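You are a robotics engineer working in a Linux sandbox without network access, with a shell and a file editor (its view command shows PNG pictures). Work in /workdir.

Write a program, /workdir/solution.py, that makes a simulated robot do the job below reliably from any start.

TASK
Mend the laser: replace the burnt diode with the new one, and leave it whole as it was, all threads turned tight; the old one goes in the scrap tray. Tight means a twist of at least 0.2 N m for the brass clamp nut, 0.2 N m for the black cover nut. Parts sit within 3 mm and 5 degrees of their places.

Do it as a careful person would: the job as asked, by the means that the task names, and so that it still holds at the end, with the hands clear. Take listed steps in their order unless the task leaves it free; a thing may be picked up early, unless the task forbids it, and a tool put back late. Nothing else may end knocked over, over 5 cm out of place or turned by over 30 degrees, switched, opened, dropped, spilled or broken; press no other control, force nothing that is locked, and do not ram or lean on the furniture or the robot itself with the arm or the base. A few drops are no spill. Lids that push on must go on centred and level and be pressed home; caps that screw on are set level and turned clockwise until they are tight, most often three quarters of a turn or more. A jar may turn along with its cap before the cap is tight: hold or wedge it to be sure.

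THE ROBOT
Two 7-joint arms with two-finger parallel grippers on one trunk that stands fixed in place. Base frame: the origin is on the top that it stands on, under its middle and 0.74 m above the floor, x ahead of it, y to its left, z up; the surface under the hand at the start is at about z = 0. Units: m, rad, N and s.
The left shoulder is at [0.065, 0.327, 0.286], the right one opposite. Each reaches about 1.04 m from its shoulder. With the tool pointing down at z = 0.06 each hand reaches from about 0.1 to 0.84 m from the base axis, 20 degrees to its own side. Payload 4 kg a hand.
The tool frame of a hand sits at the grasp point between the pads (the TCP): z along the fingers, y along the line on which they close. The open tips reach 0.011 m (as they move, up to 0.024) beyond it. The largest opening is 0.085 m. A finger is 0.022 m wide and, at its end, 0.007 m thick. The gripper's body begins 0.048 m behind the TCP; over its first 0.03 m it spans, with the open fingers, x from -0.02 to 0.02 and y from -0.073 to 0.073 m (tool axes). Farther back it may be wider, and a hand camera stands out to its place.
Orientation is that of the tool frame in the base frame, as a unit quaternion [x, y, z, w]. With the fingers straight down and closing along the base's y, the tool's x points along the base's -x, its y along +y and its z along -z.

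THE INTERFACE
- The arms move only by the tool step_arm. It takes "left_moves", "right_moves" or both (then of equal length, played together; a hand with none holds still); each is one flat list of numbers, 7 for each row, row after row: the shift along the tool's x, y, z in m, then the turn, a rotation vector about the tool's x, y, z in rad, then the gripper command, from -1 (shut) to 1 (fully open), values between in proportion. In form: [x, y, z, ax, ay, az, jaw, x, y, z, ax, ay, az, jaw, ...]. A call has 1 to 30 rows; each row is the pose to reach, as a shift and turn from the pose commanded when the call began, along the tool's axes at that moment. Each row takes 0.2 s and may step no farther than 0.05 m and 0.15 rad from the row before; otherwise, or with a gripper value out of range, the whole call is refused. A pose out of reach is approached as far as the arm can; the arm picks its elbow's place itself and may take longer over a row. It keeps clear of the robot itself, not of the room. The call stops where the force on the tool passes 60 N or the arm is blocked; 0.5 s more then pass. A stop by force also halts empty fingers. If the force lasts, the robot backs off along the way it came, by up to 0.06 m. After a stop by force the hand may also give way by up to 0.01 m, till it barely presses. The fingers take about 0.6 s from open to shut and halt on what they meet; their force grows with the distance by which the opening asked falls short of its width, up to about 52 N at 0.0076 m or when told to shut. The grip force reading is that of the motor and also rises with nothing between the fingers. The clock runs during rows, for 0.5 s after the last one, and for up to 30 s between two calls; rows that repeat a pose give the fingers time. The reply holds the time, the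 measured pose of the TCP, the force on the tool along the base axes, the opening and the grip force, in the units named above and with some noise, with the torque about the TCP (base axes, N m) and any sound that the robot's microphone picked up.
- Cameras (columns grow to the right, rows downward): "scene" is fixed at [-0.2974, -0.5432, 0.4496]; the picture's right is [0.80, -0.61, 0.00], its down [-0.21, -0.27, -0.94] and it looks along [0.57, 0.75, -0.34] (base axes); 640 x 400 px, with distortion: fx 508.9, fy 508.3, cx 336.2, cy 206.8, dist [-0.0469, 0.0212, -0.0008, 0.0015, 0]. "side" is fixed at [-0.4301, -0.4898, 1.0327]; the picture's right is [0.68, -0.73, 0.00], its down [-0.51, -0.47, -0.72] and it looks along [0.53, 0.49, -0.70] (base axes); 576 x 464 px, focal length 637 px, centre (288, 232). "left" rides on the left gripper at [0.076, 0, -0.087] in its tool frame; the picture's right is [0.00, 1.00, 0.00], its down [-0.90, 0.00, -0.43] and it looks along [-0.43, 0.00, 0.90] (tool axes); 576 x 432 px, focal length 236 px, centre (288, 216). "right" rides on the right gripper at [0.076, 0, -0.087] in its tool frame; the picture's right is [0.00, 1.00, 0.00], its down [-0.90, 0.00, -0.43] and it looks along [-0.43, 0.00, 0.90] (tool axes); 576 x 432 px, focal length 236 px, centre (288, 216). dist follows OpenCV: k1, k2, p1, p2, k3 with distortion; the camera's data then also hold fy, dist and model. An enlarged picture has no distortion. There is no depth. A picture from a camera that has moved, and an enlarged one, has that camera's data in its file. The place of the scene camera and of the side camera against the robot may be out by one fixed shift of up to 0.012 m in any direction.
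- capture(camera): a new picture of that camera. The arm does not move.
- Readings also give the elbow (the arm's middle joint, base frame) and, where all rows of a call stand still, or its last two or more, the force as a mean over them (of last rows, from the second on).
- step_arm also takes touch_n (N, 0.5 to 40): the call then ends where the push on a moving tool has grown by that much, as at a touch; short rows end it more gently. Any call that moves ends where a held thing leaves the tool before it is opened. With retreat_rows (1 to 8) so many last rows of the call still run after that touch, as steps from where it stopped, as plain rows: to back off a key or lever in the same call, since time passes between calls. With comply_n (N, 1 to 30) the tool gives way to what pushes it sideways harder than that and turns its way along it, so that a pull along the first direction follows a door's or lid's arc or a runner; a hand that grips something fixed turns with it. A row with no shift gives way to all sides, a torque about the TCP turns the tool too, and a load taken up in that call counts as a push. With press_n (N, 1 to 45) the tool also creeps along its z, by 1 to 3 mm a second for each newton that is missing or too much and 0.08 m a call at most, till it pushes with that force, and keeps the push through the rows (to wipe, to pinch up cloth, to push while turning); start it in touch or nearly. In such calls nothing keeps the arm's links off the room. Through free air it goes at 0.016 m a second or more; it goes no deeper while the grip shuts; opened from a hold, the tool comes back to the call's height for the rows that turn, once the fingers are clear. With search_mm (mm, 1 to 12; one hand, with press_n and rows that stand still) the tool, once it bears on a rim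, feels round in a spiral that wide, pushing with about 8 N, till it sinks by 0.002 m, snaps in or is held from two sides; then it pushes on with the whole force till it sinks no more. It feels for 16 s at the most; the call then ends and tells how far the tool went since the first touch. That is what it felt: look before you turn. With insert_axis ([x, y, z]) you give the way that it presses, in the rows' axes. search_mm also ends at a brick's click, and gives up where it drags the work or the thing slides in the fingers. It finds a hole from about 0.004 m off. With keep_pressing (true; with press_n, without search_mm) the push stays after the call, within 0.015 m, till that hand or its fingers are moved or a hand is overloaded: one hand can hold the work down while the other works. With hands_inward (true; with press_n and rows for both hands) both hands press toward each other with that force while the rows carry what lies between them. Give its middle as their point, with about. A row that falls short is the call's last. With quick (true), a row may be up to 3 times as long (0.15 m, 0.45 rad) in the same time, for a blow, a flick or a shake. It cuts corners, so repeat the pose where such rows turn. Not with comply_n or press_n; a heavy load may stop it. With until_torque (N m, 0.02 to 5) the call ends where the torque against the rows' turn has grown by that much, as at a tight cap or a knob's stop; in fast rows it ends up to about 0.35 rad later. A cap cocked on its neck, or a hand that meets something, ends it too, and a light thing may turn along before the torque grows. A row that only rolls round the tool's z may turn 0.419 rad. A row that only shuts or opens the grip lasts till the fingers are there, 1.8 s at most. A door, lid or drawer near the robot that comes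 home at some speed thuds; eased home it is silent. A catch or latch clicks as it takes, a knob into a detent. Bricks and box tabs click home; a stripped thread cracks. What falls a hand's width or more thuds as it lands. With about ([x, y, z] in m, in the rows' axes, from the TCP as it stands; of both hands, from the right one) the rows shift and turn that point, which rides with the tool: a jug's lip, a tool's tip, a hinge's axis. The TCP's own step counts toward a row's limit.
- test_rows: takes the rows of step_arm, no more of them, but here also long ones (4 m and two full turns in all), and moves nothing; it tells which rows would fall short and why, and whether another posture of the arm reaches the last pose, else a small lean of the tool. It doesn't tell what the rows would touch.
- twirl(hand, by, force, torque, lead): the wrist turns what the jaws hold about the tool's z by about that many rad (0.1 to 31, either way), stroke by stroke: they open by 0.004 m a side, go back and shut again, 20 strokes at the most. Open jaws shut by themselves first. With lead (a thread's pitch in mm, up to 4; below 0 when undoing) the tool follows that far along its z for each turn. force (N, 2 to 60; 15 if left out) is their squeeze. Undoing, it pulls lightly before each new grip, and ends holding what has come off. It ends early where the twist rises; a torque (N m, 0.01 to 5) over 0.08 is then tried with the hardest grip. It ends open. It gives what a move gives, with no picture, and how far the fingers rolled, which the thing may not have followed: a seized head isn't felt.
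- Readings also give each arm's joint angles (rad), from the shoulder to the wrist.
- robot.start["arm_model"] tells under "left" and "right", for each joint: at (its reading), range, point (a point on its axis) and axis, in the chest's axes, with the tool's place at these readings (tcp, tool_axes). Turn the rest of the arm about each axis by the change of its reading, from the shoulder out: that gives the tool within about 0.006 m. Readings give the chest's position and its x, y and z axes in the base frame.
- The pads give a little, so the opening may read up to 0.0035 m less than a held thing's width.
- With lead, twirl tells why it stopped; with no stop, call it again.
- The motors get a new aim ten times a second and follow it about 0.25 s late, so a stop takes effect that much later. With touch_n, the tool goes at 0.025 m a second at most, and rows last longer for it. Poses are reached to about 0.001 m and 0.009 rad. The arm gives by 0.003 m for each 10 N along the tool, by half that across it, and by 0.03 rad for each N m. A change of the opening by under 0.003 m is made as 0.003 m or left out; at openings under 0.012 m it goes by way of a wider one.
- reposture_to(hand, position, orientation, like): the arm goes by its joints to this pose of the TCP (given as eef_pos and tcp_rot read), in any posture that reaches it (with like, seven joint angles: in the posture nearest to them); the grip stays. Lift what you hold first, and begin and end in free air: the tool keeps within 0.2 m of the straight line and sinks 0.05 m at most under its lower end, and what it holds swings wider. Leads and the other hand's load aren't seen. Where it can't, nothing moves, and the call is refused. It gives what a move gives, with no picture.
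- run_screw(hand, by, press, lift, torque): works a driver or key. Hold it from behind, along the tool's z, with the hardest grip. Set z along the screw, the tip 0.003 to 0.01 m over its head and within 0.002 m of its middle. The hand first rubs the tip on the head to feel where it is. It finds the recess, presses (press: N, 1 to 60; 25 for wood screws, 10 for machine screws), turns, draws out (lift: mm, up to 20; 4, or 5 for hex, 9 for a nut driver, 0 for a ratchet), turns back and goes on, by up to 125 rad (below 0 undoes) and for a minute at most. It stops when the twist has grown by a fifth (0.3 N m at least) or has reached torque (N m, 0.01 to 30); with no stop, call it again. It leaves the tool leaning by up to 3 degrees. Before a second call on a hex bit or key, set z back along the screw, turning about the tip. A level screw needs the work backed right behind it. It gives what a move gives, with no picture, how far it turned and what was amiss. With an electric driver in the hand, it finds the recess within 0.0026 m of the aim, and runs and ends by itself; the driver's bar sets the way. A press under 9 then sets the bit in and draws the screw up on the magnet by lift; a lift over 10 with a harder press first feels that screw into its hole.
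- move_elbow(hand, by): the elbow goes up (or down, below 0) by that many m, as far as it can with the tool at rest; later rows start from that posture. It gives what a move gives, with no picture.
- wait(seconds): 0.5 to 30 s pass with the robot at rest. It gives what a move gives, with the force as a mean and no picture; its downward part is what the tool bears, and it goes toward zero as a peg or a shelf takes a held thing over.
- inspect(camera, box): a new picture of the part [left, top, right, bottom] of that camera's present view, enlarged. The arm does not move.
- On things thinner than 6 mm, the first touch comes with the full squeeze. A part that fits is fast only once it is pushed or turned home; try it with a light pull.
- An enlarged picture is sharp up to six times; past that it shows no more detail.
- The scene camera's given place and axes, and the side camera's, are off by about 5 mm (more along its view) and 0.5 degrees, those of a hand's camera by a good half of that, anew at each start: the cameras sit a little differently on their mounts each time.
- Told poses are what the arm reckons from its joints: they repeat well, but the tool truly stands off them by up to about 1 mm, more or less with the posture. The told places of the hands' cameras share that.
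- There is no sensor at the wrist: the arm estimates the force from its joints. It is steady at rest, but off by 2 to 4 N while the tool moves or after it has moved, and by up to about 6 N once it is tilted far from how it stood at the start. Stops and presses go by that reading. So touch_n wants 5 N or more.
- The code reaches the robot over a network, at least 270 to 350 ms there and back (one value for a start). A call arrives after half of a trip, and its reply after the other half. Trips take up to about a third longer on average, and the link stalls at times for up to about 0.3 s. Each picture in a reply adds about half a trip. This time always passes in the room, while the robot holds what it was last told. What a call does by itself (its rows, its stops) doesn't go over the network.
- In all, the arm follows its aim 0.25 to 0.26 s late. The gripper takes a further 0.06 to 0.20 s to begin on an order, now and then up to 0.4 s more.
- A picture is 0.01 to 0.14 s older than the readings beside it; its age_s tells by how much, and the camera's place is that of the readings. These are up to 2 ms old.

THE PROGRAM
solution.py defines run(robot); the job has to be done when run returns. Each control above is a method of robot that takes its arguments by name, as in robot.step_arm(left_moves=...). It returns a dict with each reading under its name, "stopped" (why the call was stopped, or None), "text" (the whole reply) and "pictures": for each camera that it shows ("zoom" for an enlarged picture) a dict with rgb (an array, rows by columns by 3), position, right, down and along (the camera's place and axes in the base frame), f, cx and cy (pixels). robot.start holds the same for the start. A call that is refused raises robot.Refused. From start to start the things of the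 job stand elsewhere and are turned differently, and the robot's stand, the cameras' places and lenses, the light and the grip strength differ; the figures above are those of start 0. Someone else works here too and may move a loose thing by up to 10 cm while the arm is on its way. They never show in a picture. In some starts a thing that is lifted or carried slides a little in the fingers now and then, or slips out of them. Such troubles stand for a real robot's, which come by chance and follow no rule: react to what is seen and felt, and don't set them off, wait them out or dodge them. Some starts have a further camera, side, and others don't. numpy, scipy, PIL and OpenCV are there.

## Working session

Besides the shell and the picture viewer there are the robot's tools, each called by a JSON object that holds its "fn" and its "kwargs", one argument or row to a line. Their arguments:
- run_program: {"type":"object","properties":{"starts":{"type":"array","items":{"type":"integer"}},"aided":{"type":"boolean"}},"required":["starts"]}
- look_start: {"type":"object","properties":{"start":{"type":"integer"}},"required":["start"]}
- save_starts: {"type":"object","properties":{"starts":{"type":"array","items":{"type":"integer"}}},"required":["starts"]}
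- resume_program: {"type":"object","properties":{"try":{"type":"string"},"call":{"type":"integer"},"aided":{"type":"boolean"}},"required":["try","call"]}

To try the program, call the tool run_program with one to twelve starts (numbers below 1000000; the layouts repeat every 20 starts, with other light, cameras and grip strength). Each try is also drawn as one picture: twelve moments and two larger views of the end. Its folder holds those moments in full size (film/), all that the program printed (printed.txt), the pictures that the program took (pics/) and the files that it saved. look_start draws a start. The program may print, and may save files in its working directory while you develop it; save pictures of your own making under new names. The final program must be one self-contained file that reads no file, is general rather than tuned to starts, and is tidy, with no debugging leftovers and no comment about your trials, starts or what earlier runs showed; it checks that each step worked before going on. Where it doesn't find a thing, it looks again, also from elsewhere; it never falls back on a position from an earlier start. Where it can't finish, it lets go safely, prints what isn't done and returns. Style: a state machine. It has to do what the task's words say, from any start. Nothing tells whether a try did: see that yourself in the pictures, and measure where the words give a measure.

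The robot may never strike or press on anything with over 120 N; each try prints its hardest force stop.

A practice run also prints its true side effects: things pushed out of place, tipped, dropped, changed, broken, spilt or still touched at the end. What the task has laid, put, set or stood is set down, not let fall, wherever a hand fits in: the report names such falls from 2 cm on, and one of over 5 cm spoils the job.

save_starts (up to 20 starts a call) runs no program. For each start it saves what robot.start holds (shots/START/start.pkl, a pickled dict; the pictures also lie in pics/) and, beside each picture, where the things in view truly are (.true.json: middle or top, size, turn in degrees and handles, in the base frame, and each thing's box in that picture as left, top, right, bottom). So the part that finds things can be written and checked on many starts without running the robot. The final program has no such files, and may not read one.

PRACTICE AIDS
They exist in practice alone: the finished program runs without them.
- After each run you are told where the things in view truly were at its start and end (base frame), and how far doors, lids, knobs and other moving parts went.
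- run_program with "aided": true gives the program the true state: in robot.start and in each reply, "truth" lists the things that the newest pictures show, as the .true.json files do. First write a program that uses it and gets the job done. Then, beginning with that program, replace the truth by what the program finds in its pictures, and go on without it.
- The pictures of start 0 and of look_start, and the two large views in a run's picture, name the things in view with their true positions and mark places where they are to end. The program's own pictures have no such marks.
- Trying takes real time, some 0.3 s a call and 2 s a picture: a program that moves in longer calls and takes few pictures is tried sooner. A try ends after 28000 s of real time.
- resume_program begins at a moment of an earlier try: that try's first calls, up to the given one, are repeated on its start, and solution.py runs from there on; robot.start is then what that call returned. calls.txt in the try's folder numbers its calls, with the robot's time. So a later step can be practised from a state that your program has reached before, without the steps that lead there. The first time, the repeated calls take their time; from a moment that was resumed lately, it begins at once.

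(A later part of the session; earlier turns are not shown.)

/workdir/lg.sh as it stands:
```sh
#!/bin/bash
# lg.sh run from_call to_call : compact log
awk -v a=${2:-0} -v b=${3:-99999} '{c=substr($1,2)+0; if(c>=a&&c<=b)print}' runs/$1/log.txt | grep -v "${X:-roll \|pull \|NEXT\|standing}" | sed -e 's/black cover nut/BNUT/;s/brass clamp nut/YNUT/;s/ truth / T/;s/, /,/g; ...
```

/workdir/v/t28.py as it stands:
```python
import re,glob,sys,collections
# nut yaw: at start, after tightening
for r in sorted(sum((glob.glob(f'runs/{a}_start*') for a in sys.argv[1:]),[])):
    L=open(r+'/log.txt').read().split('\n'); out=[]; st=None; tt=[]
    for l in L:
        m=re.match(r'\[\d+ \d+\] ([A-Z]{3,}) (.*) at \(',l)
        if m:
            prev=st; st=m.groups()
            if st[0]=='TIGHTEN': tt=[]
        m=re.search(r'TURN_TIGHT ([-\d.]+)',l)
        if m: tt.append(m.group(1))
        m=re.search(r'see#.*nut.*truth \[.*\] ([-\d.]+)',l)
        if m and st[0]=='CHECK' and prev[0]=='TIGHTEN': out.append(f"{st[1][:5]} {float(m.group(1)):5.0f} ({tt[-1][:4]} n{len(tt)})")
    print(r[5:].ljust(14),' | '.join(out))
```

{"fn": "run_program", "kwargs": {
  "starts": [410,31,409,412,403,417,422,433,434,438,439,441],
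  "aided": true
}}

```text
start 410: the program ran to its end; ended at 1692 s after 1228 calls; force stops 0; side effects: none; picture: runs/041_start410/film.png
truly, at the start (base frame, m): diode middle [0.378, -0.024, 0.008], turned -179.0 degrees; red laser cover middle [0.26, 0.12, 0.07], turned -90.0 degrees; black cover nut middle [0.26, 0.188, 0.11], turned -90.0 degrees; black cover nut middle [0.26, 0.052, 0.11], turned -90.0 degrees; scrap tray top [0.195, -0.09, 0.004], turned -26.0 degrees; laser leaflet middle [0.536, 0.112, 0.133], turned -87.0 degrees; diode keeper middle [0.35, -0.115, 0.01], turned -90.0 degrees; scrap tray middle [0.195, -0.09, 0.013], turned 154.0 degrees
truly, at the end (base frame, m): diode middle [0.378, -0.024, 0.008], turned -179.0 degrees; green clamp bar middle [0.252, 0.136, 0.054], turned -90.0 degrees; copper heat shield middle [0.401, 0.174, 0.042], turned -97.0 degrees; red laser cover middle [0.325, -0.379, 0.056], turned -90.0 degrees; brass clamp nut middle [0.249, 0.136, 0.066], turned -90.0 degrees; black cover nut middle [0.445, -0.3, 0.008], turned -45.0 degrees; black cover nut middle [0.394, -0.252, 0.008], turned -45.0 degrees; burnt diode middle [0.278, 0.136, 0.042], turned -90.0 degrees; scrap tray top [0.195, -0.09, 0.004], turned -26.0 degrees; diode keeper middle [0.35, -0.115, 0.01], turned -90.0 degrees
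park: the heat shield is not in the fingers
find: the heat shield is nowhere to be seen
find: the heat shield is nowhere to be seen
find: the heat shield is nowhere to be seen
find: the heat shield is nowhere to be seen
find: the heat shield is nowhere to be seen
not done: take off the heat shield
not done: take off the brass clamp nut
not done: take off the clamp bar
not done: scrap the burnt diode
not done: put on the new diode
not done: put on the clamp bar
not done: put on the brass clamp nut
not done: put on the heat shield
not done: put on the red cover
not done: put on the black cover nut
not done: put on the black cover nut
time 1692.0 calls 1228 pics 574 cpu 137

start 31: the program ran to its end; ended at 1635 s after 989 calls; force stops 0; side effects: none; picture: runs/041_start31/film.png
truly, at the start (base frame, m): diode middle [0.204, 0.136, 0.008], turned -9.0 degrees; red laser cover middle [0.31, 0.17, 0.07], turned -90.0 degrees; black cover nut middle [0.31, 0.238, 0.11], turned -90.0 degrees; black cover nut middle [0.31, 0.102, 0.11], turned -90.0 degrees; scrap tray top [0.212, -0.126, 0.004], turned 116.0 degrees; laser leaflet middle [0.545, 0.253, 0.133], turned -77.0 degrees; diode keeper middle [0.4, -0.065, 0.01], turned -90.0 degrees; scrap tray middle [0.212, -0.126, 0.013], turned -64.0 degrees
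truly, at the end (base frame, m): diode middle [0.327, 0.187, 0.042], turned -90.0 degrees; red laser cover middle [0.31, 0.171, 0.069], turned -90.0 degrees; black cover nut middle [0.31, 0.238, 0.11], turned -98.0 degrees; black cover nut middle [0.31, 0.102, 0.11], turned -97.0 degrees; burnt diode middle [0.217, -0.12, 0.012], turned 53.0 degrees; scrap tray top [0.212, -0.126, 0.004], turned 116.0 degrees; laser leaflet middle [0.545, 0.253, 0.133], turned -77.0 degrees; diode keeper middle [0.4, -0.065, 0.01], turned -90.0 degrees; scrap tray middle [0.212, -0.126, 0.013], turned -64.0 degrees
the laser is mended
time 1634.7 calls 989 pics 74 cpu 32

start 409: the program ran to its end; ended at 1793 s after 1035 calls; force stops 0; side effects: none; picture: runs/041_start409/film.png
truly, at the start (base frame, m): diode middle [0.438, 0.013, 0.008], turned 94.0 degrees; red laser cover middle [0.31, 0.17, 0.07], turned -90.0 degrees; black cover nut middle [0.31, 0.238, 0.11], turned -90.0 degrees; black cover nut middle [0.31, 0.102, 0.11], turned -90.0 degrees; scrap tray top [0.265, -0.145, 0.004], turned 94.0 degrees; diode keeper middle [0.4, -0.065, 0.01], turned -90.0 degrees; laser leaflet middle [0.581, 0.131, 0.133], turned -86.0 degrees; scrap tray middle [0.265, -0.145, 0.013], turned -86.0 degrees
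truly, at the end (base frame, m): diode middle [0.328, 0.187, 0.042], turned -90.0 degrees; red laser cover middle [0.309, 0.17, 0.069], turned -90.0 degrees; black cover nut middle [0.31, 0.238, 0.11], turned -100.0 degrees; black cover nut middle [0.31, 0.102, 0.11], turned -96.0 degrees; burnt diode middle [0.269, -0.136, 0.012], turned 42.0 degrees; scrap tray top [0.265, -0.145, 0.004], turned 94.0 degrees; laser leaflet middle [0.581, 0.131, 0.133], turned -86.0 degrees; diode keeper middle [0.4, -0.065, 0.01], turned -90.0 degrees; scrap tray middle [0.265, -0.145, 0.013], turned -86.0 degrees
fit: the new diode needs another grip
grasp: the black cover nut is not in the fingers
the laser is mended
time 1793.1 calls 1035 pics 90 cpu 39

start 412: the program ran to its end; ended at 1722 s after 942 calls; force stops 0; side effects: none; picture: runs/041_start412/film.png
truly, at the start (base frame, m): diode middle [0.23, 0.03, 0.008], turned 50.0 degrees; red laser cover middle [0.31, 0.17, 0.07], turned -90.0 degrees; black cover nut middle [0.31, 0.238, 0.11], turned -90.0 degrees; black cover nut middle [0.31, 0.102, 0.11], turned -90.0 degrees; scrap tray top [0.254, -0.212, 0.004], turned 87.0 degrees; laser leaflet middle [0.557, 0.275, 0.133], turned -87.0 degrees; diode keeper middle [0.4, -0.065, 0.01], turned -90.0 degrees; scrap tray middle [0.254, -0.212, 0.013], turned -93.0 degrees
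truly, at the end (base frame, m): diode middle [0.328, 0.186, 0.042], turned -90.0 degrees; red laser cover middle [0.31, 0.17, 0.069], turned -90.0 degrees; black cover nut middle [0.31, 0.238, 0.11], turned -89.0 degrees; black cover nut middle [0.31, 0.102, 0.11], turned -96.0 degrees; diode keeper middle [0.4, -0.065, 0.01], turned -90.0 degrees; laser leaflet middle [0.557, 0.275, 0.133], turned -87.0 degrees; scrap tray middle [0.254, -0.211, 0.013], turned -93.0 degrees
grasp: the clamp bar is no longer there
the laser is mended
time 1721.4 calls 942 pics 86 cpu 43

start 403: the program ran to its end; ended at 1944 s after 1203 calls; force stops 0; side effects: none; picture: runs/041_start403/film.png
truly, at the start (base frame, m): diode middle [0.147, -0.071, 0.008], turned 54.0 degrees; red laser cover middle [0.16, 0.17, 0.07], turned -90.0 degrees; black cover nut middle [0.16, 0.238, 0.11], turned -90.0 degrees; black cover nut middle [0.16, 0.102, 0.11], turned -90.0 degrees; scrap tray top [0.036, -0.196, 0.004], turned 121.0 degrees; diode keeper middle [0.25, -0.065, 0.01], turned -90.0 degrees; laser leaflet middle [0.367, 0.288, 0.133], turned -90.0 degrees
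truly, at the end (base frame, m): diode middle [0.178, 0.186, 0.042], turned -90.0 degrees; red laser cover middle [0.16, 0.17, 0.069], turned -90.0 degrees; black cover nut middle [0.16, 0.238, 0.11], turned 8.0 degrees; black cover nut middle [0.16, 0.102, 0.11], turned -94.0 degrees; burnt diode middle [0.034, -0.187, 0.012], turned 100.0 degrees; scrap tray top [0.035, -0.196, 0.004], turned 121.0 degrees; laser leaflet middle [0.367, 0.288, 0.133], turned -90.0 degrees; diode keeper middle [0.25, -0.065, 0.01], turned -90.0 degrees; scrap tray middle [0.035, -0.196, 0.013], turned -59.0 degrees
grasp: the new diode is no longer there
fit: the clamp bar does not go home
the laser is mended
time 1943.5 calls 1203 pics 97 cpu 43

start 417: the program ran to its end; ended at 1622 s after 928 calls; force stops 0; side effects: none; picture: runs/041_start417/film.png
truly, at the start (base frame, m): diode middle [0.362, 0.107, 0.008], turned -151.0 degrees; red laser cover middle [0.26, 0.22, 0.07], turned -90.0 degrees; black cover nut middle [0.26, 0.288, 0.11], turned -90.0 degrees; black cover nut middle [0.26, 0.152, 0.11], turned -90.0 degrees; scrap tray top [0.203, 0.033, 0.004], turned -31.0 degrees; diode keeper middle [0.35, -0.015, 0.01], turned -90.0 degrees; laser leaflet middle [0.525, 0.279, 0.133], turned -90.0 degrees; scrap tray middle [0.203, 0.033, 0.013], turned 149.0 degrees
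truly, at the end (base frame, m): diode middle [0.277, 0.237, 0.042], turned -90.0 degrees; red laser cover middle [0.26, 0.22, 0.069], turned -90.0 degrees; black cover nut middle [0.26, 0.288, 0.11], turned -95.0 degrees; black cover nut middle [0.26, 0.152, 0.11], turned -96.0 degrees; burnt diode middle [0.206, 0.04, 0.012], turned 68.0 degrees; scrap tray top [0.203, 0.033, 0.004], turned -31.0 degrees; scrap tray middle [0.203, 0.033, 0.013], turned 149.0 degrees; diode keeper middle [0.35, -0.015, 0.01], turned -90.0 degrees; laser leaflet middle [0.525, 0.279, 0.133], turned -90.0 degrees
the laser is mended
time 1622.3 calls 928 pics 74 cpu 32

start 422: the program ran to its end; ended at 1820 s after 1091 calls; force stops 0; side effects: none; picture: runs/041_start422/film.png
truly, at the start (base frame, m): diode middle [0.347, 0.018, 0.008], turned 178.0 degrees; red laser cover middle [0.21, 0.22, 0.07], turned -90.0 degrees; black cover nut middle [0.21, 0.288, 0.11], turned -90.0 degrees; black cover nut middle [0.21, 0.152, 0.11], turned -90.0 degrees; scrap tray top [0.149, 0.021, 0.004], turned 50.0 degrees; diode keeper middle [0.308, -0.042, 0.01], turned -78.0 degrees; laser leaflet middle [0.495, 0.235, 0.133], turned -91.0 degrees; scrap tray middle [0.149, 0.021, 0.013], turned -130.0 degrees
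truly, at the end (base frame, m): diode middle [0.227, 0.237, 0.042], turned -90.0 degrees; red laser cover middle [0.21, 0.221, 0.069], turned -90.0 degrees; black cover nut middle [0.21, 0.288, 0.11], turned -34.0 degrees; black cover nut middle [0.21, 0.152, 0.11], turned -95.0 degrees; burnt diode middle [0.153, 0.028, 0.012], turned 75.0 degrees; scrap tray top [0.149, 0.021, 0.004], turned 50.0 degrees; scrap tray middle [0.149, 0.021, 0.013], turned -130.0 degrees; laser leaflet middle [0.495, 0.235, 0.133], turned -91.0 degrees; diode keeper middle [0.308, -0.042, 0.01], turned -78.0 degrees
fit: the clamp bar is not in the fingers
fit: the red cover is not in the fingers
the laser is mended
time 1819.7 calls 1091 pics 94 cpu 45

start 433: the program ran to its end; ended at 1701 s after 1005 calls; force stops 0; side effects: none; picture: runs/041_start433/film.png
truly, at the start (base frame, m): diode middle [0.279, -0.046, 0.012], turned 140.0 degrees; red laser cover middle [0.21, 0.17, 0.07], turned -90.0 degrees; black cover nut middle [0.21, 0.238, 0.11], turned -90.0 degrees; black cover nut middle [0.21, 0.102, 0.11], turned -90.0 degrees; scrap tray top [0.225, -0.184, 0.004], turned 95.0 degrees; laser leaflet middle [0.458, 0.222, 0.133], turned -75.0 degrees; diode keeper middle [0.215, -0.026, 0.01], turned -109.0 degrees; scrap tray middle [0.225, -0.184, 0.013], turned -85.0 degrees
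truly, at the end (base frame, m): diode middle [0.228, 0.187, 0.042], turned -90.0 degrees; red laser cover middle [0.21, 0.17, 0.069], turned -90.0 degrees; black cover nut middle [0.21, 0.238, 0.11], turned -97.0 degrees; black cover nut middle [0.21, 0.102, 0.11], turned -97.0 degrees; burnt diode middle [0.229, -0.176, 0.012], turned 41.0 degrees; diode keeper middle [0.215, -0.026, 0.01], turned -109.0 degrees; laser leaflet middle [0.458, 0.222, 0.133], turned -75.0 degrees; scrap tray middle [0.226, -0.184, 0.013], turned -85.0 degrees
grasp: the clamp bar is no longer there
the laser is mended
time 1700.5 calls 1005 pics 85 cpu 44

start 434: the program ran to its end; ended at 1972 s after 1207 calls; force stops 0; side effects: none; picture: runs/041_start434/film.png
truly, at the start (base frame, m): diode middle [0.295, -0.025, 0.008], turned -23.0 degrees; red laser cover middle [0.26, 0.12, 0.07], turned -90.0 degrees; black cover nut middle [0.26, 0.188, 0.11], turned -90.0 degrees; black cover nut middle [0.26, 0.052, 0.11], turned -90.0 degrees; scrap tray top [0.116, -0.112, 0.004], turned 83.0 degrees; laser leaflet middle [0.503, 0.192, 0.133], turned -97.0 degrees; diode keeper middle [0.35, -0.115, 0.01], turned -90.0 degrees; scrap tray middle [0.116, -0.112, 0.013], turned -97.0 degrees
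truly, at the end (base frame, m): diode middle [0.277, 0.136, 0.042], turned -90.0 degrees; red laser cover middle [0.259, 0.121, 0.069], turned -90.0 degrees; black cover nut middle [0.26, 0.188, 0.11], turned -98.0 degrees; black cover nut middle [0.26, 0.052, 0.11], turned -98.0 degrees; burnt diode middle [0.119, -0.105, 0.012], turned 76.0 degrees; scrap tray top [0.116, -0.112, 0.004], turned 83.0 degrees; laser leaflet middle [0.503, 0.192, 0.133], turned -97.0 degrees; diode keeper middle [0.35, -0.115, 0.01], turned -90.0 degrees; scrap tray middle [0.116, -0.112, 0.013], turned -97.0 degrees
park: the brass clamp nut is not in the fingers
the laser is mended
time 1972.2 calls 1207 pics 125 cpu 77

start 438: the program ran to its end; ended at 1751 s after 993 calls; force stops 0; side effects: none; picture: runs/041_start438/film.png
truly, at the start (base frame, m): diode middle [0.455, 0.026, 0.008], turned 136.0 degrees; red laser cover middle [0.31, 0.17, 0.07], turned -90.0 degrees; black cover nut middle [0.31, 0.238, 0.11], turned -90.0 degrees; black cover nut middle [0.31, 0.102, 0.11], turned -90.0 degrees; scrap tray top [0.189, -0.13, 0.004], turned 106.0 degrees; diode keeper middle [0.4, -0.065, 0.01], turned -90.0 degrees; laser leaflet middle [0.619, 0.17, 0.133], turned -90.0 degrees; scrap tray middle [0.189, -0.13, 0.013], turned -74.0 degrees
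truly, at the end (base frame, m): diode middle [0.328, 0.186, 0.042], turned -90.0 degrees; red laser cover middle [0.31, 0.17, 0.069], turned -90.0 degrees; black cover nut middle [0.31, 0.238, 0.11], turned -98.0 degrees; black cover nut middle [0.31, 0.102, 0.11], turned -99.0 degrees; burnt diode middle [0.192, -0.122, 0.012], turned 123.0 degrees; scrap tray top [0.188, -0.129, 0.004], turned 106.0 degrees; diode keeper middle [0.4, -0.065, 0.01], turned -90.0 degrees; laser leaflet middle [0.619, 0.17, 0.133], turned -90.0 degrees; scrap tray middle [0.188, -0.129, 0.013], turned -74.0 degrees
scrap: the burnt diode is not in the fingers
fit: the new diode needs another grip
the laser is mended
time 1751.2 calls 993 pics 89 cpu 48

start 439: the program ran to its end; ended at 1491 s after 869 calls; force stops 0; side effects: none; picture: runs/041_start439/film.png
truly, at the start (base frame, m): diode middle [0.255, -0.06, 0.008], turned 157.0 degrees; red laser cover middle [0.26, 0.17, 0.07], turned -90.0 degrees; black cover nut middle [0.26, 0.238, 0.11], turned -90.0 degrees; black cover nut middle [0.26, 0.102, 0.11], turned -90.0 degrees; scrap tray top [0.092, -0.163, 0.004], turned 128.0 degrees; diode keeper middle [0.35, -0.065, 0.01], turned -90.0 degrees; laser leaflet middle [0.503, 0.238, 0.133], turned -75.0 degrees; scrap tray middle [0.092, -0.163, 0.013], turned -52.0 degrees
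truly, at the end (base frame, m): diode middle [0.278, 0.186, 0.042], turned -90.0 degrees; red laser cover middle [0.26, 0.17, 0.069], turned -90.0 degrees; black cover nut middle [0.26, 0.238, 0.11], turned -91.0 degrees; black cover nut middle [0.26, 0.102, 0.11], turned 180.0 degrees; scrap tray top [0.092, -0.163, 0.004], turned 128.0 degrees; laser leaflet middle [0.503, 0.238, 0.133], turned -75.0 degrees; diode keeper middle [0.35, -0.065, 0.01], turned -90.0 degrees; scrap tray middle [0.092, -0.163, 0.013], turned -52.0 degrees
the laser is mended
time 1491.2 calls 869 pics 74 cpu 32

start 441: the program ran to its end; ended at 1767 s after 984 calls; force stops 0; side effects: none; picture: runs/041_start441/film.png
truly, at the start (base frame, m): diode middle [0.348, 0.021, 0.008], turned -96.0 degrees; red laser cover middle [0.21, 0.17, 0.07], turned -90.0 degrees; black cover nut middle [0.21, 0.238, 0.11], turned -90.0 degrees; black cover nut middle [0.21, 0.102, 0.11], turned -90.0 degrees; scrap tray top [0.258, -0.2, 0.004], turned 54.0 degrees; laser leaflet middle [0.474, 0.296, 0.133], turned -93.0 degrees; diode keeper middle [0.3, -0.065, 0.01], turned -90.0 degrees; scrap tray middle [0.258, -0.2, 0.013], turned -126.0 degrees
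truly, at the end (base frame, m): diode middle [0.228, 0.187, 0.042], turned -90.0 degrees; red laser cover middle [0.21, 0.171, 0.069], turned -90.0 degrees; black cover nut middle [0.21, 0.238, 0.11], turned -93.0 degrees; black cover nut middle [0.21, 0.102, 0.11], turned -97.0 degrees; scrap tray top [0.258, -0.2, 0.004], turned 54.0 degrees; diode keeper middle [0.3, -0.065, 0.01], turned -90.0 degrees; laser leaflet middle [0.475, 0.296, 0.133], turned -93.0 degrees; scrap tray middle [0.258, -0.2, 0.013], turned -126.0 degrees
fit: the new diode needs another grip
grasp: the clamp bar is no longer there
the laser is mended
time 1766.6 calls 984 pics 98 cpu 52
```

```bash
cd /workdir; python3 v/t28.py 041; ./lg.sh 041_start410 | awk '/FIND heat/{f=1} f' | head -90
```

```text
041_start31    brass  -142 (0.49 n1) | black   -98 (0.44 n2) | black   -97 (0.50 n2)
041_start403   brass  -138 (0.51 n1) | black     8 (0.48 n1) | black   -94 (0.44 n1)
041_start409   brass  -141 (0.54 n2) | black  -100 (0.50 n1) | black   -96 (0.33 n1)
041_start410   
041_start412   brass  -139 (0.45 n1) | black   -89 (0.48 n1) | black   -96 (0.32 n1)
041_start417   brass  -141 (0.54 n2) | black   -95 (0.59 n1) | black   -96 (0.51 n1)
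041_start422   brass   133 (0.50 n1) | black   -34 (0.41 n2) | black   -95 (0.60 n1)
041_start433   brass   128 (0.48 n3) | black   -97 (0.40 n1) | black   -97 (0.48 n1)
041_start434   brass   -83 (0.43 n1) | black   -98 (0.54 n3) | black   -98 (0.52 n1)
041_start438   brass  -141 (0.49 n1) | black   -98 (0.40 n1) | black   -99 (0.43 n1)
041_start439   brass   135 (0.44 n1) | black   -91 (0.40 n1) | black   180 (0.43 n1)
041_start441   brass  -139 (0.50 n1) | black   -93 (0.49 n1) | black   -97 (0.52 n1)
[229 448] FIND heat shield (325.0,-379.0,151.1|y-90.0 t179.9) w 0.0304
[232 453]   see#23 heat shield (260.5,120.2,14.4|t0.1) off(0.3,-0.2,0.4|y-0.1 t0.1) [0.95] T[0.26,0.12,0.056] -90.0 0
[232 453] GRASP heat shield (260.0,120.2,170.1|y-104.8 t179.4) w 0.0304
[233 453]   grip (260.4,120.0,104.5|y-105.0 t180.0) lean -0 w 0.0196 o 0.0320 mountable True put 0.00 0.0s
[237 458]   see#24 heat shield (260.7,120.4,14.4|t0.3) off(0.5,0.1,0.4|y-0.1 t0.3) [0.94] T[0.26,0.12,0.056] -90.0 0
[242 465] LIFT heat shield (260.7,120.5,104.2|y-105.0 t179.8) w 0.0191
[243 467] PARK heat shield (261.2,119.9,121.0|y-105.0 t179.8) w 0.0191
[245 470]     stop row 6 the held thing left the tool; the commanded pose is no [0.2632,0.0693,0.2254] w 0.0 [-0.5,-1.1,-0.6] [0.04,-0.08,0.23]
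[245 470] PRINT park: the heat shield is not in the fingers
[247 473] FIND heat shield (263.3,69.2,225.5|y-103.8 t179.8) w 0.0
[255 475]   locate#[26] heat shield None [263.2943  78.305   55.5   ] max 0.69 0.2s 
[255 475]   locate#[27] heat shield (263.7,116.6,13.2|y-90.1 t1.0) up [-0.    0.02  1.  ] mid [263.  116.6  54.6] max 0.61 0.1s 
[261 485]   locate#[31,32] heat shield None [262.9588 116.5894  54.6492] max 0.73 0.3s T[0.401,0.174,0.042] -97.0 155
[261 485]   locate#[28] heat shield None [263.2943 153.305   55.5   ] max 0.5 0.1s T[0.401,0.174,0.042] -97.0 155
[261 485]   locate#[29] heat shield (389.2,169.7,3.1|y-7.7 t4.6) up [ 0.04 -0.07  1.  ] mid [388.1 172.9  44.4] max 0.75 0.1s T[0.401,0.174,0.042] -97.0 155
[267 493]   locate#[33,34] heat shield None [388.0546 172.8773  44.4186] max 0.63 0.2s T[0.401,0.174,0.042] -97.0 155
[267 493]   locate#[30] heat shield None [263.2943  54.305   55.5   ] max 0.43 0.1s T[0.401,0.174,0.042] -97.0 155
[275 498]   locate#[36] heat shield None [380.2943 180.305   41.5   ] max 0.41 0.2s 
[275 498]   locate#[37] heat shield None [248.2943  66.305   55.5   ] max 0.72 0.2s 
[275 498]   locate#[38] heat shield None [248.2943 159.305   55.5   ] max 0.68 0.2s 
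[275 498]   locate#[39] heat shield None [386.2943 159.305   41.5   ] max 0.43 0.1s 
[275 498]   locate#[40] heat shield None [191.2943 -80.695   41.5   ] max 0.49 0.1s 
[284 510]   locate#[42] heat shield (273.3,63.0,12.8|y-90.0 t0.3) up [0. 0. 1.] mid [273.1  63.   54.3] max 0.72 0.2s T[0.401,0.174,0.042] -97.0 155
[290 520]   locate#[47,48] heat shield None [273.0989  63.0186  54.2642] max 0.72 0.4s 
[290 520]   locate#[43] heat shield None [206.2943 -80.695   41.5   ] max 0.43 0.1s 
[290 520]   locate#[44] heat shield (272.9,156.9,12.4|y-90.0 t0.0) up [ 0. -0.  1.] mid [272.9 156.9  53.9] max 0.71 0.1s 
[296 528]   locate#[49,50] heat shield None [272.9408 156.8717  53.9446] max 0.61 0.4s T[0.401,0.174,0.042] -97.0 155
[296 528]   locate#[45] heat shield None [218.2943 -62.695   41.5   ] max 0.42 0.1s T[0.401,0.174,0.042] -97.0 155
[296 528]   locate#[46] heat shield (273.7,105.6,13.1|y-90.1 t0.6) up [-0.    0.01  1.  ] mid [273.3 105.5  54.6] max 0.6 0.1s T[0.401,0.174,0.042] -97.0 155
[302 535]   locate#[51,52] heat shield None [273.251  105.4735  54.624 ] max 0.79 0.3s T[0.401,0.174,0.042] -97.0 155
[310 538]   locate#[54] heat shield None [257.2943  51.305   55.5   ] max 0.73 0.1s T[0.401,0.174,0.042] -97.0 155
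[310 538]   locate#[55] heat shield None [389.2943 144.305   41.5   ] max 0.4 0.1s T[0.401,0.174,0.042] -97.0 155
[310 538]   locate#[56] heat shield None [257.2943 105.305   55.5   ] max 0.64 0.1s T[0.401,0.174,0.042] -97.0 155
[310 538]   locate#[57] heat shield None [260.2943 147.305   55.5   ] max 0.68 0.1s T[0.401,0.174,0.042] -97.0 155
[310 538]   locate#[58] heat shield None [257.2943  75.305   55.5   ] max 0.55 0.1s T[0.401,0.174,0.042] -97.0 155
[319 553]   locate#[60] heat shield (286.5,53.2,14.5|y-90.1 t4.5) up [-0.01  0.08  1.  ] mid [283.3  52.7  55.9] max 0.69 0.1s 
[325 563]   locate#[65,66] heat shield None [283.3359  52.6751  55.8612] max 0.79 0.3s 
[325 563]   locate#[61] heat shield None [214.2867 -89.6246  41.5   ] max 0.45 0.1s 
[325 563]   locate#[62] heat shield None [229.2867 -56.6246  41.5   ] max 0.39 0.1s 
[325 563]   locate#[63] heat shield None [394.2867 147.3754  41.5   ] max 0.5 0.1s 
[325 563]   locate#[64] heat shield None [211.2867 -68.6246  41.5   ] max 0.48 0.1s 
[331 571]   locate#[68] heat shield None [186.2867 -92.7568  41.5   ] max 0.53 0.1s 
[331 571]   locate#[69] heat shield None [240.2867  48.2432  55.5   ] max 0.8 0.1s 
[331 571]   locate#[70] heat shield None [198.2867 -65.7568  41.5   ] max 0.49 0.1s 
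[339 576]   locate#[72] heat shield None [193.2148 -64.8733  41.5   ] max 0.46 0.1s T[0.401,0.174,0.042] -97.0 155
[339 576]   locate#[73] heat shield None [382.2148 166.1267  41.5   ] max 0.46 0.1s T[0.401,0.174,0.042] -97.0 155
[339 576]   locate#[74] heat shield (391.0,181.9,-0.7|y-4.8 t5.0) up [0.04 0.08 1.  ] mid [389.2 178.8  40.7] max 0.61 0.1s T[0.401,0.174,0.042] -97.0 155
[345 588]   locate#[77,78] heat shield None [389.2203 178.7799  40.6855] max 0.46 0.2s T[0.401,0.174,0.042] -97.0 155
[345 588]   locate#[75] heat shield None [244.2148 169.1267  55.5   ] max 0.7 0.1s T[0.401,0.174,0.042] -97.0 155
[345 588]   locate#[76] heat shield None [244.2148  70.1267  55.5   ] max 0.68 0.1s T[0.401,0.174,0.042] -97.0 155
[354 599]   locate#[80] heat shield None [219.273  -63.9727  41.5   ] max 0.44 0.1s T[0.401,0.174,0.042] -97.0 155
[354 599]   locate#[81] heat shield (283.6,75.5,18.8|y-90.2 t1.0) up [-0.01 -0.01  1.  ] mid [284.2  75.1  60.3] max 0.69 0.1s T[0.401,0.174,0.042] -97.0 155
[360 610]   locate#[85,86] heat shield None [284.1806  75.0939  60.3022] max 0.7 0.3s T[0.401,0.174,0.042] -97.0 155
[360 610]   locate#[82] heat shield None [282.273  173.0273  55.5   ] max 0.71 0.1s T[0.401,0.174,0.042] -97.0 155
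[360 610]   locate#[83] heat shield (397.0,169.6,3.6|y83.0 t0.8) up [0.   0.01 1.  ] mid [397.5 169.5  45.1] max 0.55 0.1s T[0.401,0.174,0.042] -97.0 155
[360 610]   locate#[84] heat shield None [237.273  -75.9727  41.5   ] max 0.37 0.2s T[0.401,0.174,0.042] -97.0 155
[368 614]   locate#[88] heat shield None [393.562 183.45   41.5  ] max 0.49 0.1s T[0.401,0.174,0.042] -97.0 155
[368 614]   locate#[89] heat shield None [387.562 162.45   41.5  ] max 0.52 0.1s T[0.401,0.174,0.042] -97.0 155
[368 614]   locate#[90] heat shield None [252.562 183.45   55.5  ] max 0.76 0.1s T[0.401,0.174,0.042] -97.0 155
[368 614]   locate#[91] heat shield None [249.562  84.45   55.5  ] max 0.66 0.1s T[0.401,0.174,0.042] -97.0 155
[368 614]   locate#[92] heat shield None [372.562 177.45   41.5  ] max 0.5 0.1s T[0.401,0.174,0.042] -97.0 155
[376 620]   locate#[94] heat shield (283.7,190.3,14.0|y-89.6 t4.8) up [0.02 0.08 1.  ] mid [280.3 191.   55.3] max 0.73 0.1s T[0.401,0.174,0.042] -97.0 155
[382 630]   locate#[99,100] heat shield None [280.2995 190.9502  55.3358] max 0.77 0.4s T[0.401,0.174,0.042] -97.0 155
[382 630]   locate#[95] heat shield None [394.0486 183.3753  41.5   ] max 0.52 0.1s T[0.401,0.174,0.042] -97.0 155
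[382 630]   locate#[96] heat shield None [388.0486 162.3753  41.5   ] max 0.46 0.1s T[0.401,0.174,0.042] -97.0 155
[382 630]   locate#[97] heat shield None [280.0486 216.3753  55.5   ] max 0.53 0.1s T[0.401,0.174,0.042] -97.0 155
[382 630]   locate#[98] heat shield None [274.0486 228.3753  41.5   ] max 0.37 0.2s T[0.401,0.174,0.042] -97.0 155
[390 634]   locate#[102] heat shield None [243.0487 198.243   55.5   ] max 0.72 0.1s T[0.401,0.174,0.042] -97.0 155
[390 634]   locate#[103] heat shield (385.4,171.2,-6.1|y-8.3 t3.2) up [-0.04 -0.04  1.  ] mid [387.2 172.7  35.4] max 0.78 0.1s T[0.401,0.174,0.042] -97.0 155
[390 634]   locate#[104] heat shield (385.5,171.2,-5.8|y-8.4 t3.1) up [-0.03 -0.04  1.  ] mid [387.1 172.7  35.6] max 0.78 0.1s T[0.401,0.174,0.042] -97.0 155
[390 634]   locate#[105] heat shield None [243.0487 144.243   55.5   ] max 0.56 0.1s T[0.401,0.174,0.042] -97.0 155
[390 634]   locate#[106] heat shield None [261.0487 186.243   55.5   ] max 0.57 0.1s T[0.401,0.174,0.042] -97.0 155
[398 640]   locate#[108] heat shield (209.7,-54.6,-0.4|y64.4 t2.1) up [ 0.04 -0.01  1.  ] mid [208.8 -55.8  41.1] max 0.55 0.1s T[0.401,0.174,0.042] -97.0 155
[404 652]   locate#[113,114] heat shield None [208.8045 -55.8447  41.081 ] max 0.39 0.2s T[0.401,0.174,0.042] -97.0 155
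[404 652]   locate#[109] heat shield None [394.9647 184.5008  41.5   ] max 0.49 0.1s T[0.401,0.174,0.042] -97.0 155
[404 652]   locate#[110] heat shield (263.4,183.7,20.6|y-90.1 t3.2) up [0.   0.06 1.  ] mid [261.1 183.7  62. ] max 0.72 0.1s T[0.401,0.174,0.042] -97.0 155
[411 667]   locate#[115,116] heat shield None [261.125  183.7355  62.0499] max 0.51 0.2s T[0.401,0.174,0.042] -97.0 155
[411 667]   locate#[111] heat shield None [259.9647  85.5008  55.5   ] max 0.6 0.1s T[0.401,0.174,0.042] -97.0 155
[411 667]   locate#[112] heat shield None [388.9647 160.5008  41.5   ] max 0.52 0.1s T[0.401,0.174,0.042] -97.0 155
[419 672]   locate#[118] heat shield None [215.0775 -85.8624  41.5   ] max 0.41 0.1s T[0.401,0.174,0.042] -97.0 155
[419 672]   locate#[119] heat shield (274.1,39.2,20.1|y-90.0 t0.2) up [0. 0. 1.] mid [274.   39.3  61.6] max 0.71 0.1s T[0.401,0.174,0.042] -97.0 155
[425 683]   locate#[123,124] heat shield None [273.9808  39.2592  61.5865] max 0.42 0.3s T[0.401,0.174,0.042] -97.0 155
[425 683]   locate#[120] heat shield None [ 203.0775 -103.8624   41.5   ] max 0.39 0.2s T[0.401,0.174,0.042] -97.0 155
[425 683]   locate#[121] heat shield None [272.0775 139.1376  55.5   ] max 0.72 0.2s T[0.401,0.174,0.042] -97.0 155
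[425 683]   locate#[122] heat shield None [386.0775 148.1376  41.5   ] max 0.35 0.2s T[0.401,0.174,0.042] -97.0 155
[433 690]   locate#[126] heat shield (229.1,-109.2,0.5|y64.3 t0.5) up [-0.    0.01  1.  ] mid [ 229.4 -109.3   42. ] max 0.64 0.1s T[0.401,0.174,0.042] -97.0 155
[439 702]   locate#[131,132] heat shield None [ 229.4458 -109.2894   42.0294] max 0.41 0.2s T[0.401,0.174,0.042] -97.0 155
[439 702]   locate#[127] heat shield None [ 373.9934 -144.562    41.5   ] max 0.36 0.1s T[0.401,0.174,0.042] -97.0 155
[439 702]   locate#[128] heat shield None [ 373.9934 -105.562    41.5   ] max 0.45 0.1s T[0.401,0.174,0.042] -97.0 155
[439 702]   locate#[129] heat shield None [298.9934  23.438   55.5   ] max 0.56 0.1s T[0.401,0.174,0.042] -97.0 155
```

View /workdir/runs/041_start410/film.png

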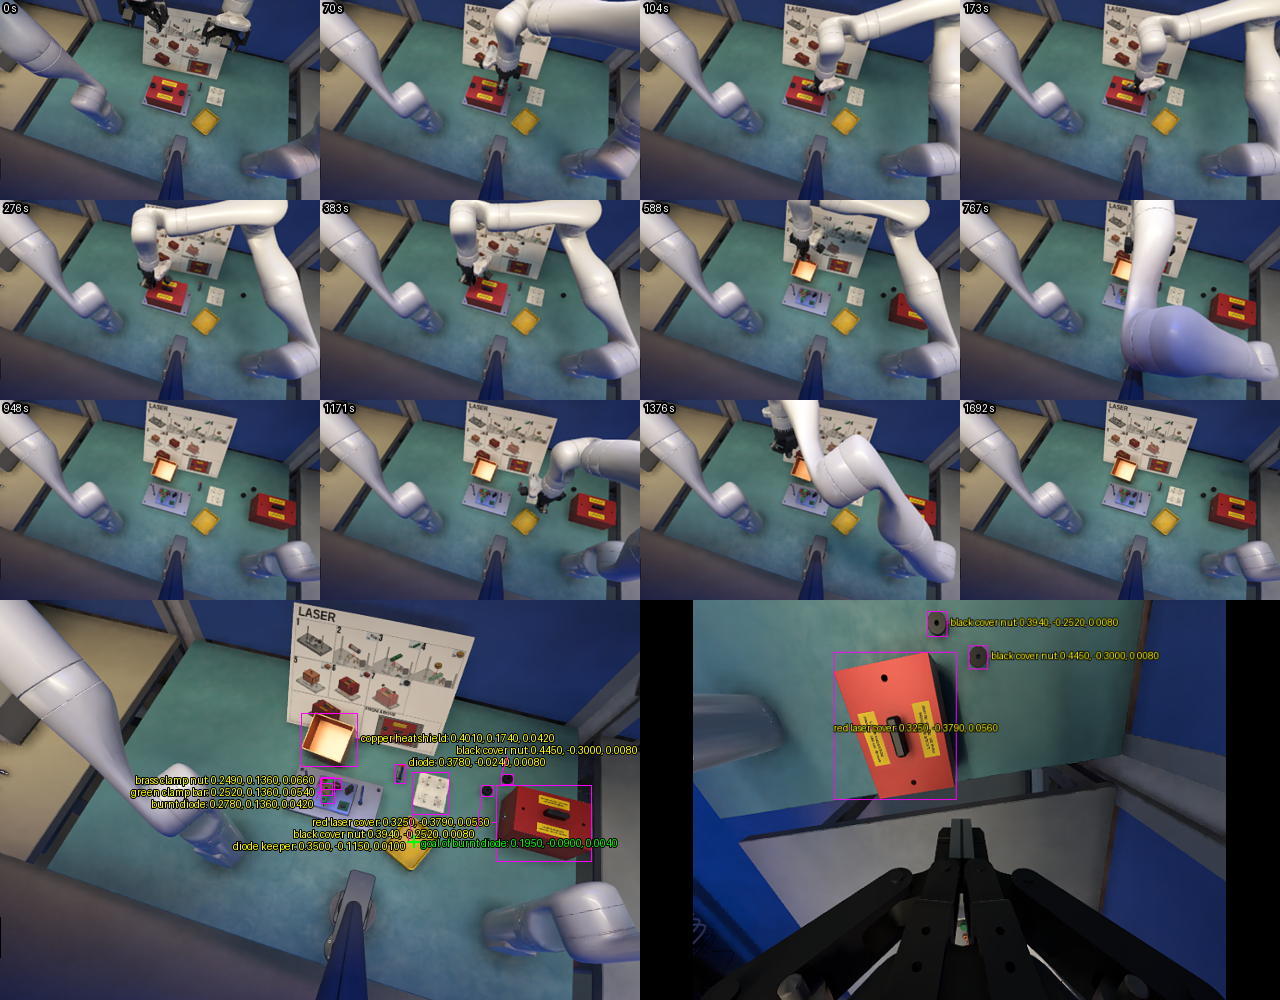

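```bash
cd /workdir; ls runs | wc -l; for r in runs/*/; do if grep -q "heat shield is not in the fingers\|red cover is not in the fingers" $r/printed.txt 2>/dev/null; then echo "$r $(grep -h 'heat shield is not in the fingers\|red cover is not in the fingers' $r/printed.txt | tr '\n' ';') => $(grep -c 'laser is mended' $r/printed.txt)"; fi; done; grep -l "laser is mended" runs/*/printed.txt | wc -l;  grep -l "not done" runs/*/printed.txt | wc -l
```

```text
156
runs/028_start16/ park: the heat shield is not in the fingers; => 0
runs/029_start12/ lift: the red cover is not in the fingers; => 0
runs/029_start3/ grasp: the heat shield is not in the fingers; => 0
runs/031_start47/ park: the red cover is not in the fingers; => 1
runs/038_start21/ fit: the red cover is not in the fingers; => 1
runs/041_start410/ park: the heat shield is not in the fingers; => 0
runs/041_start422/ fit: the red cover is not in the fingers; => 1
113
13
```

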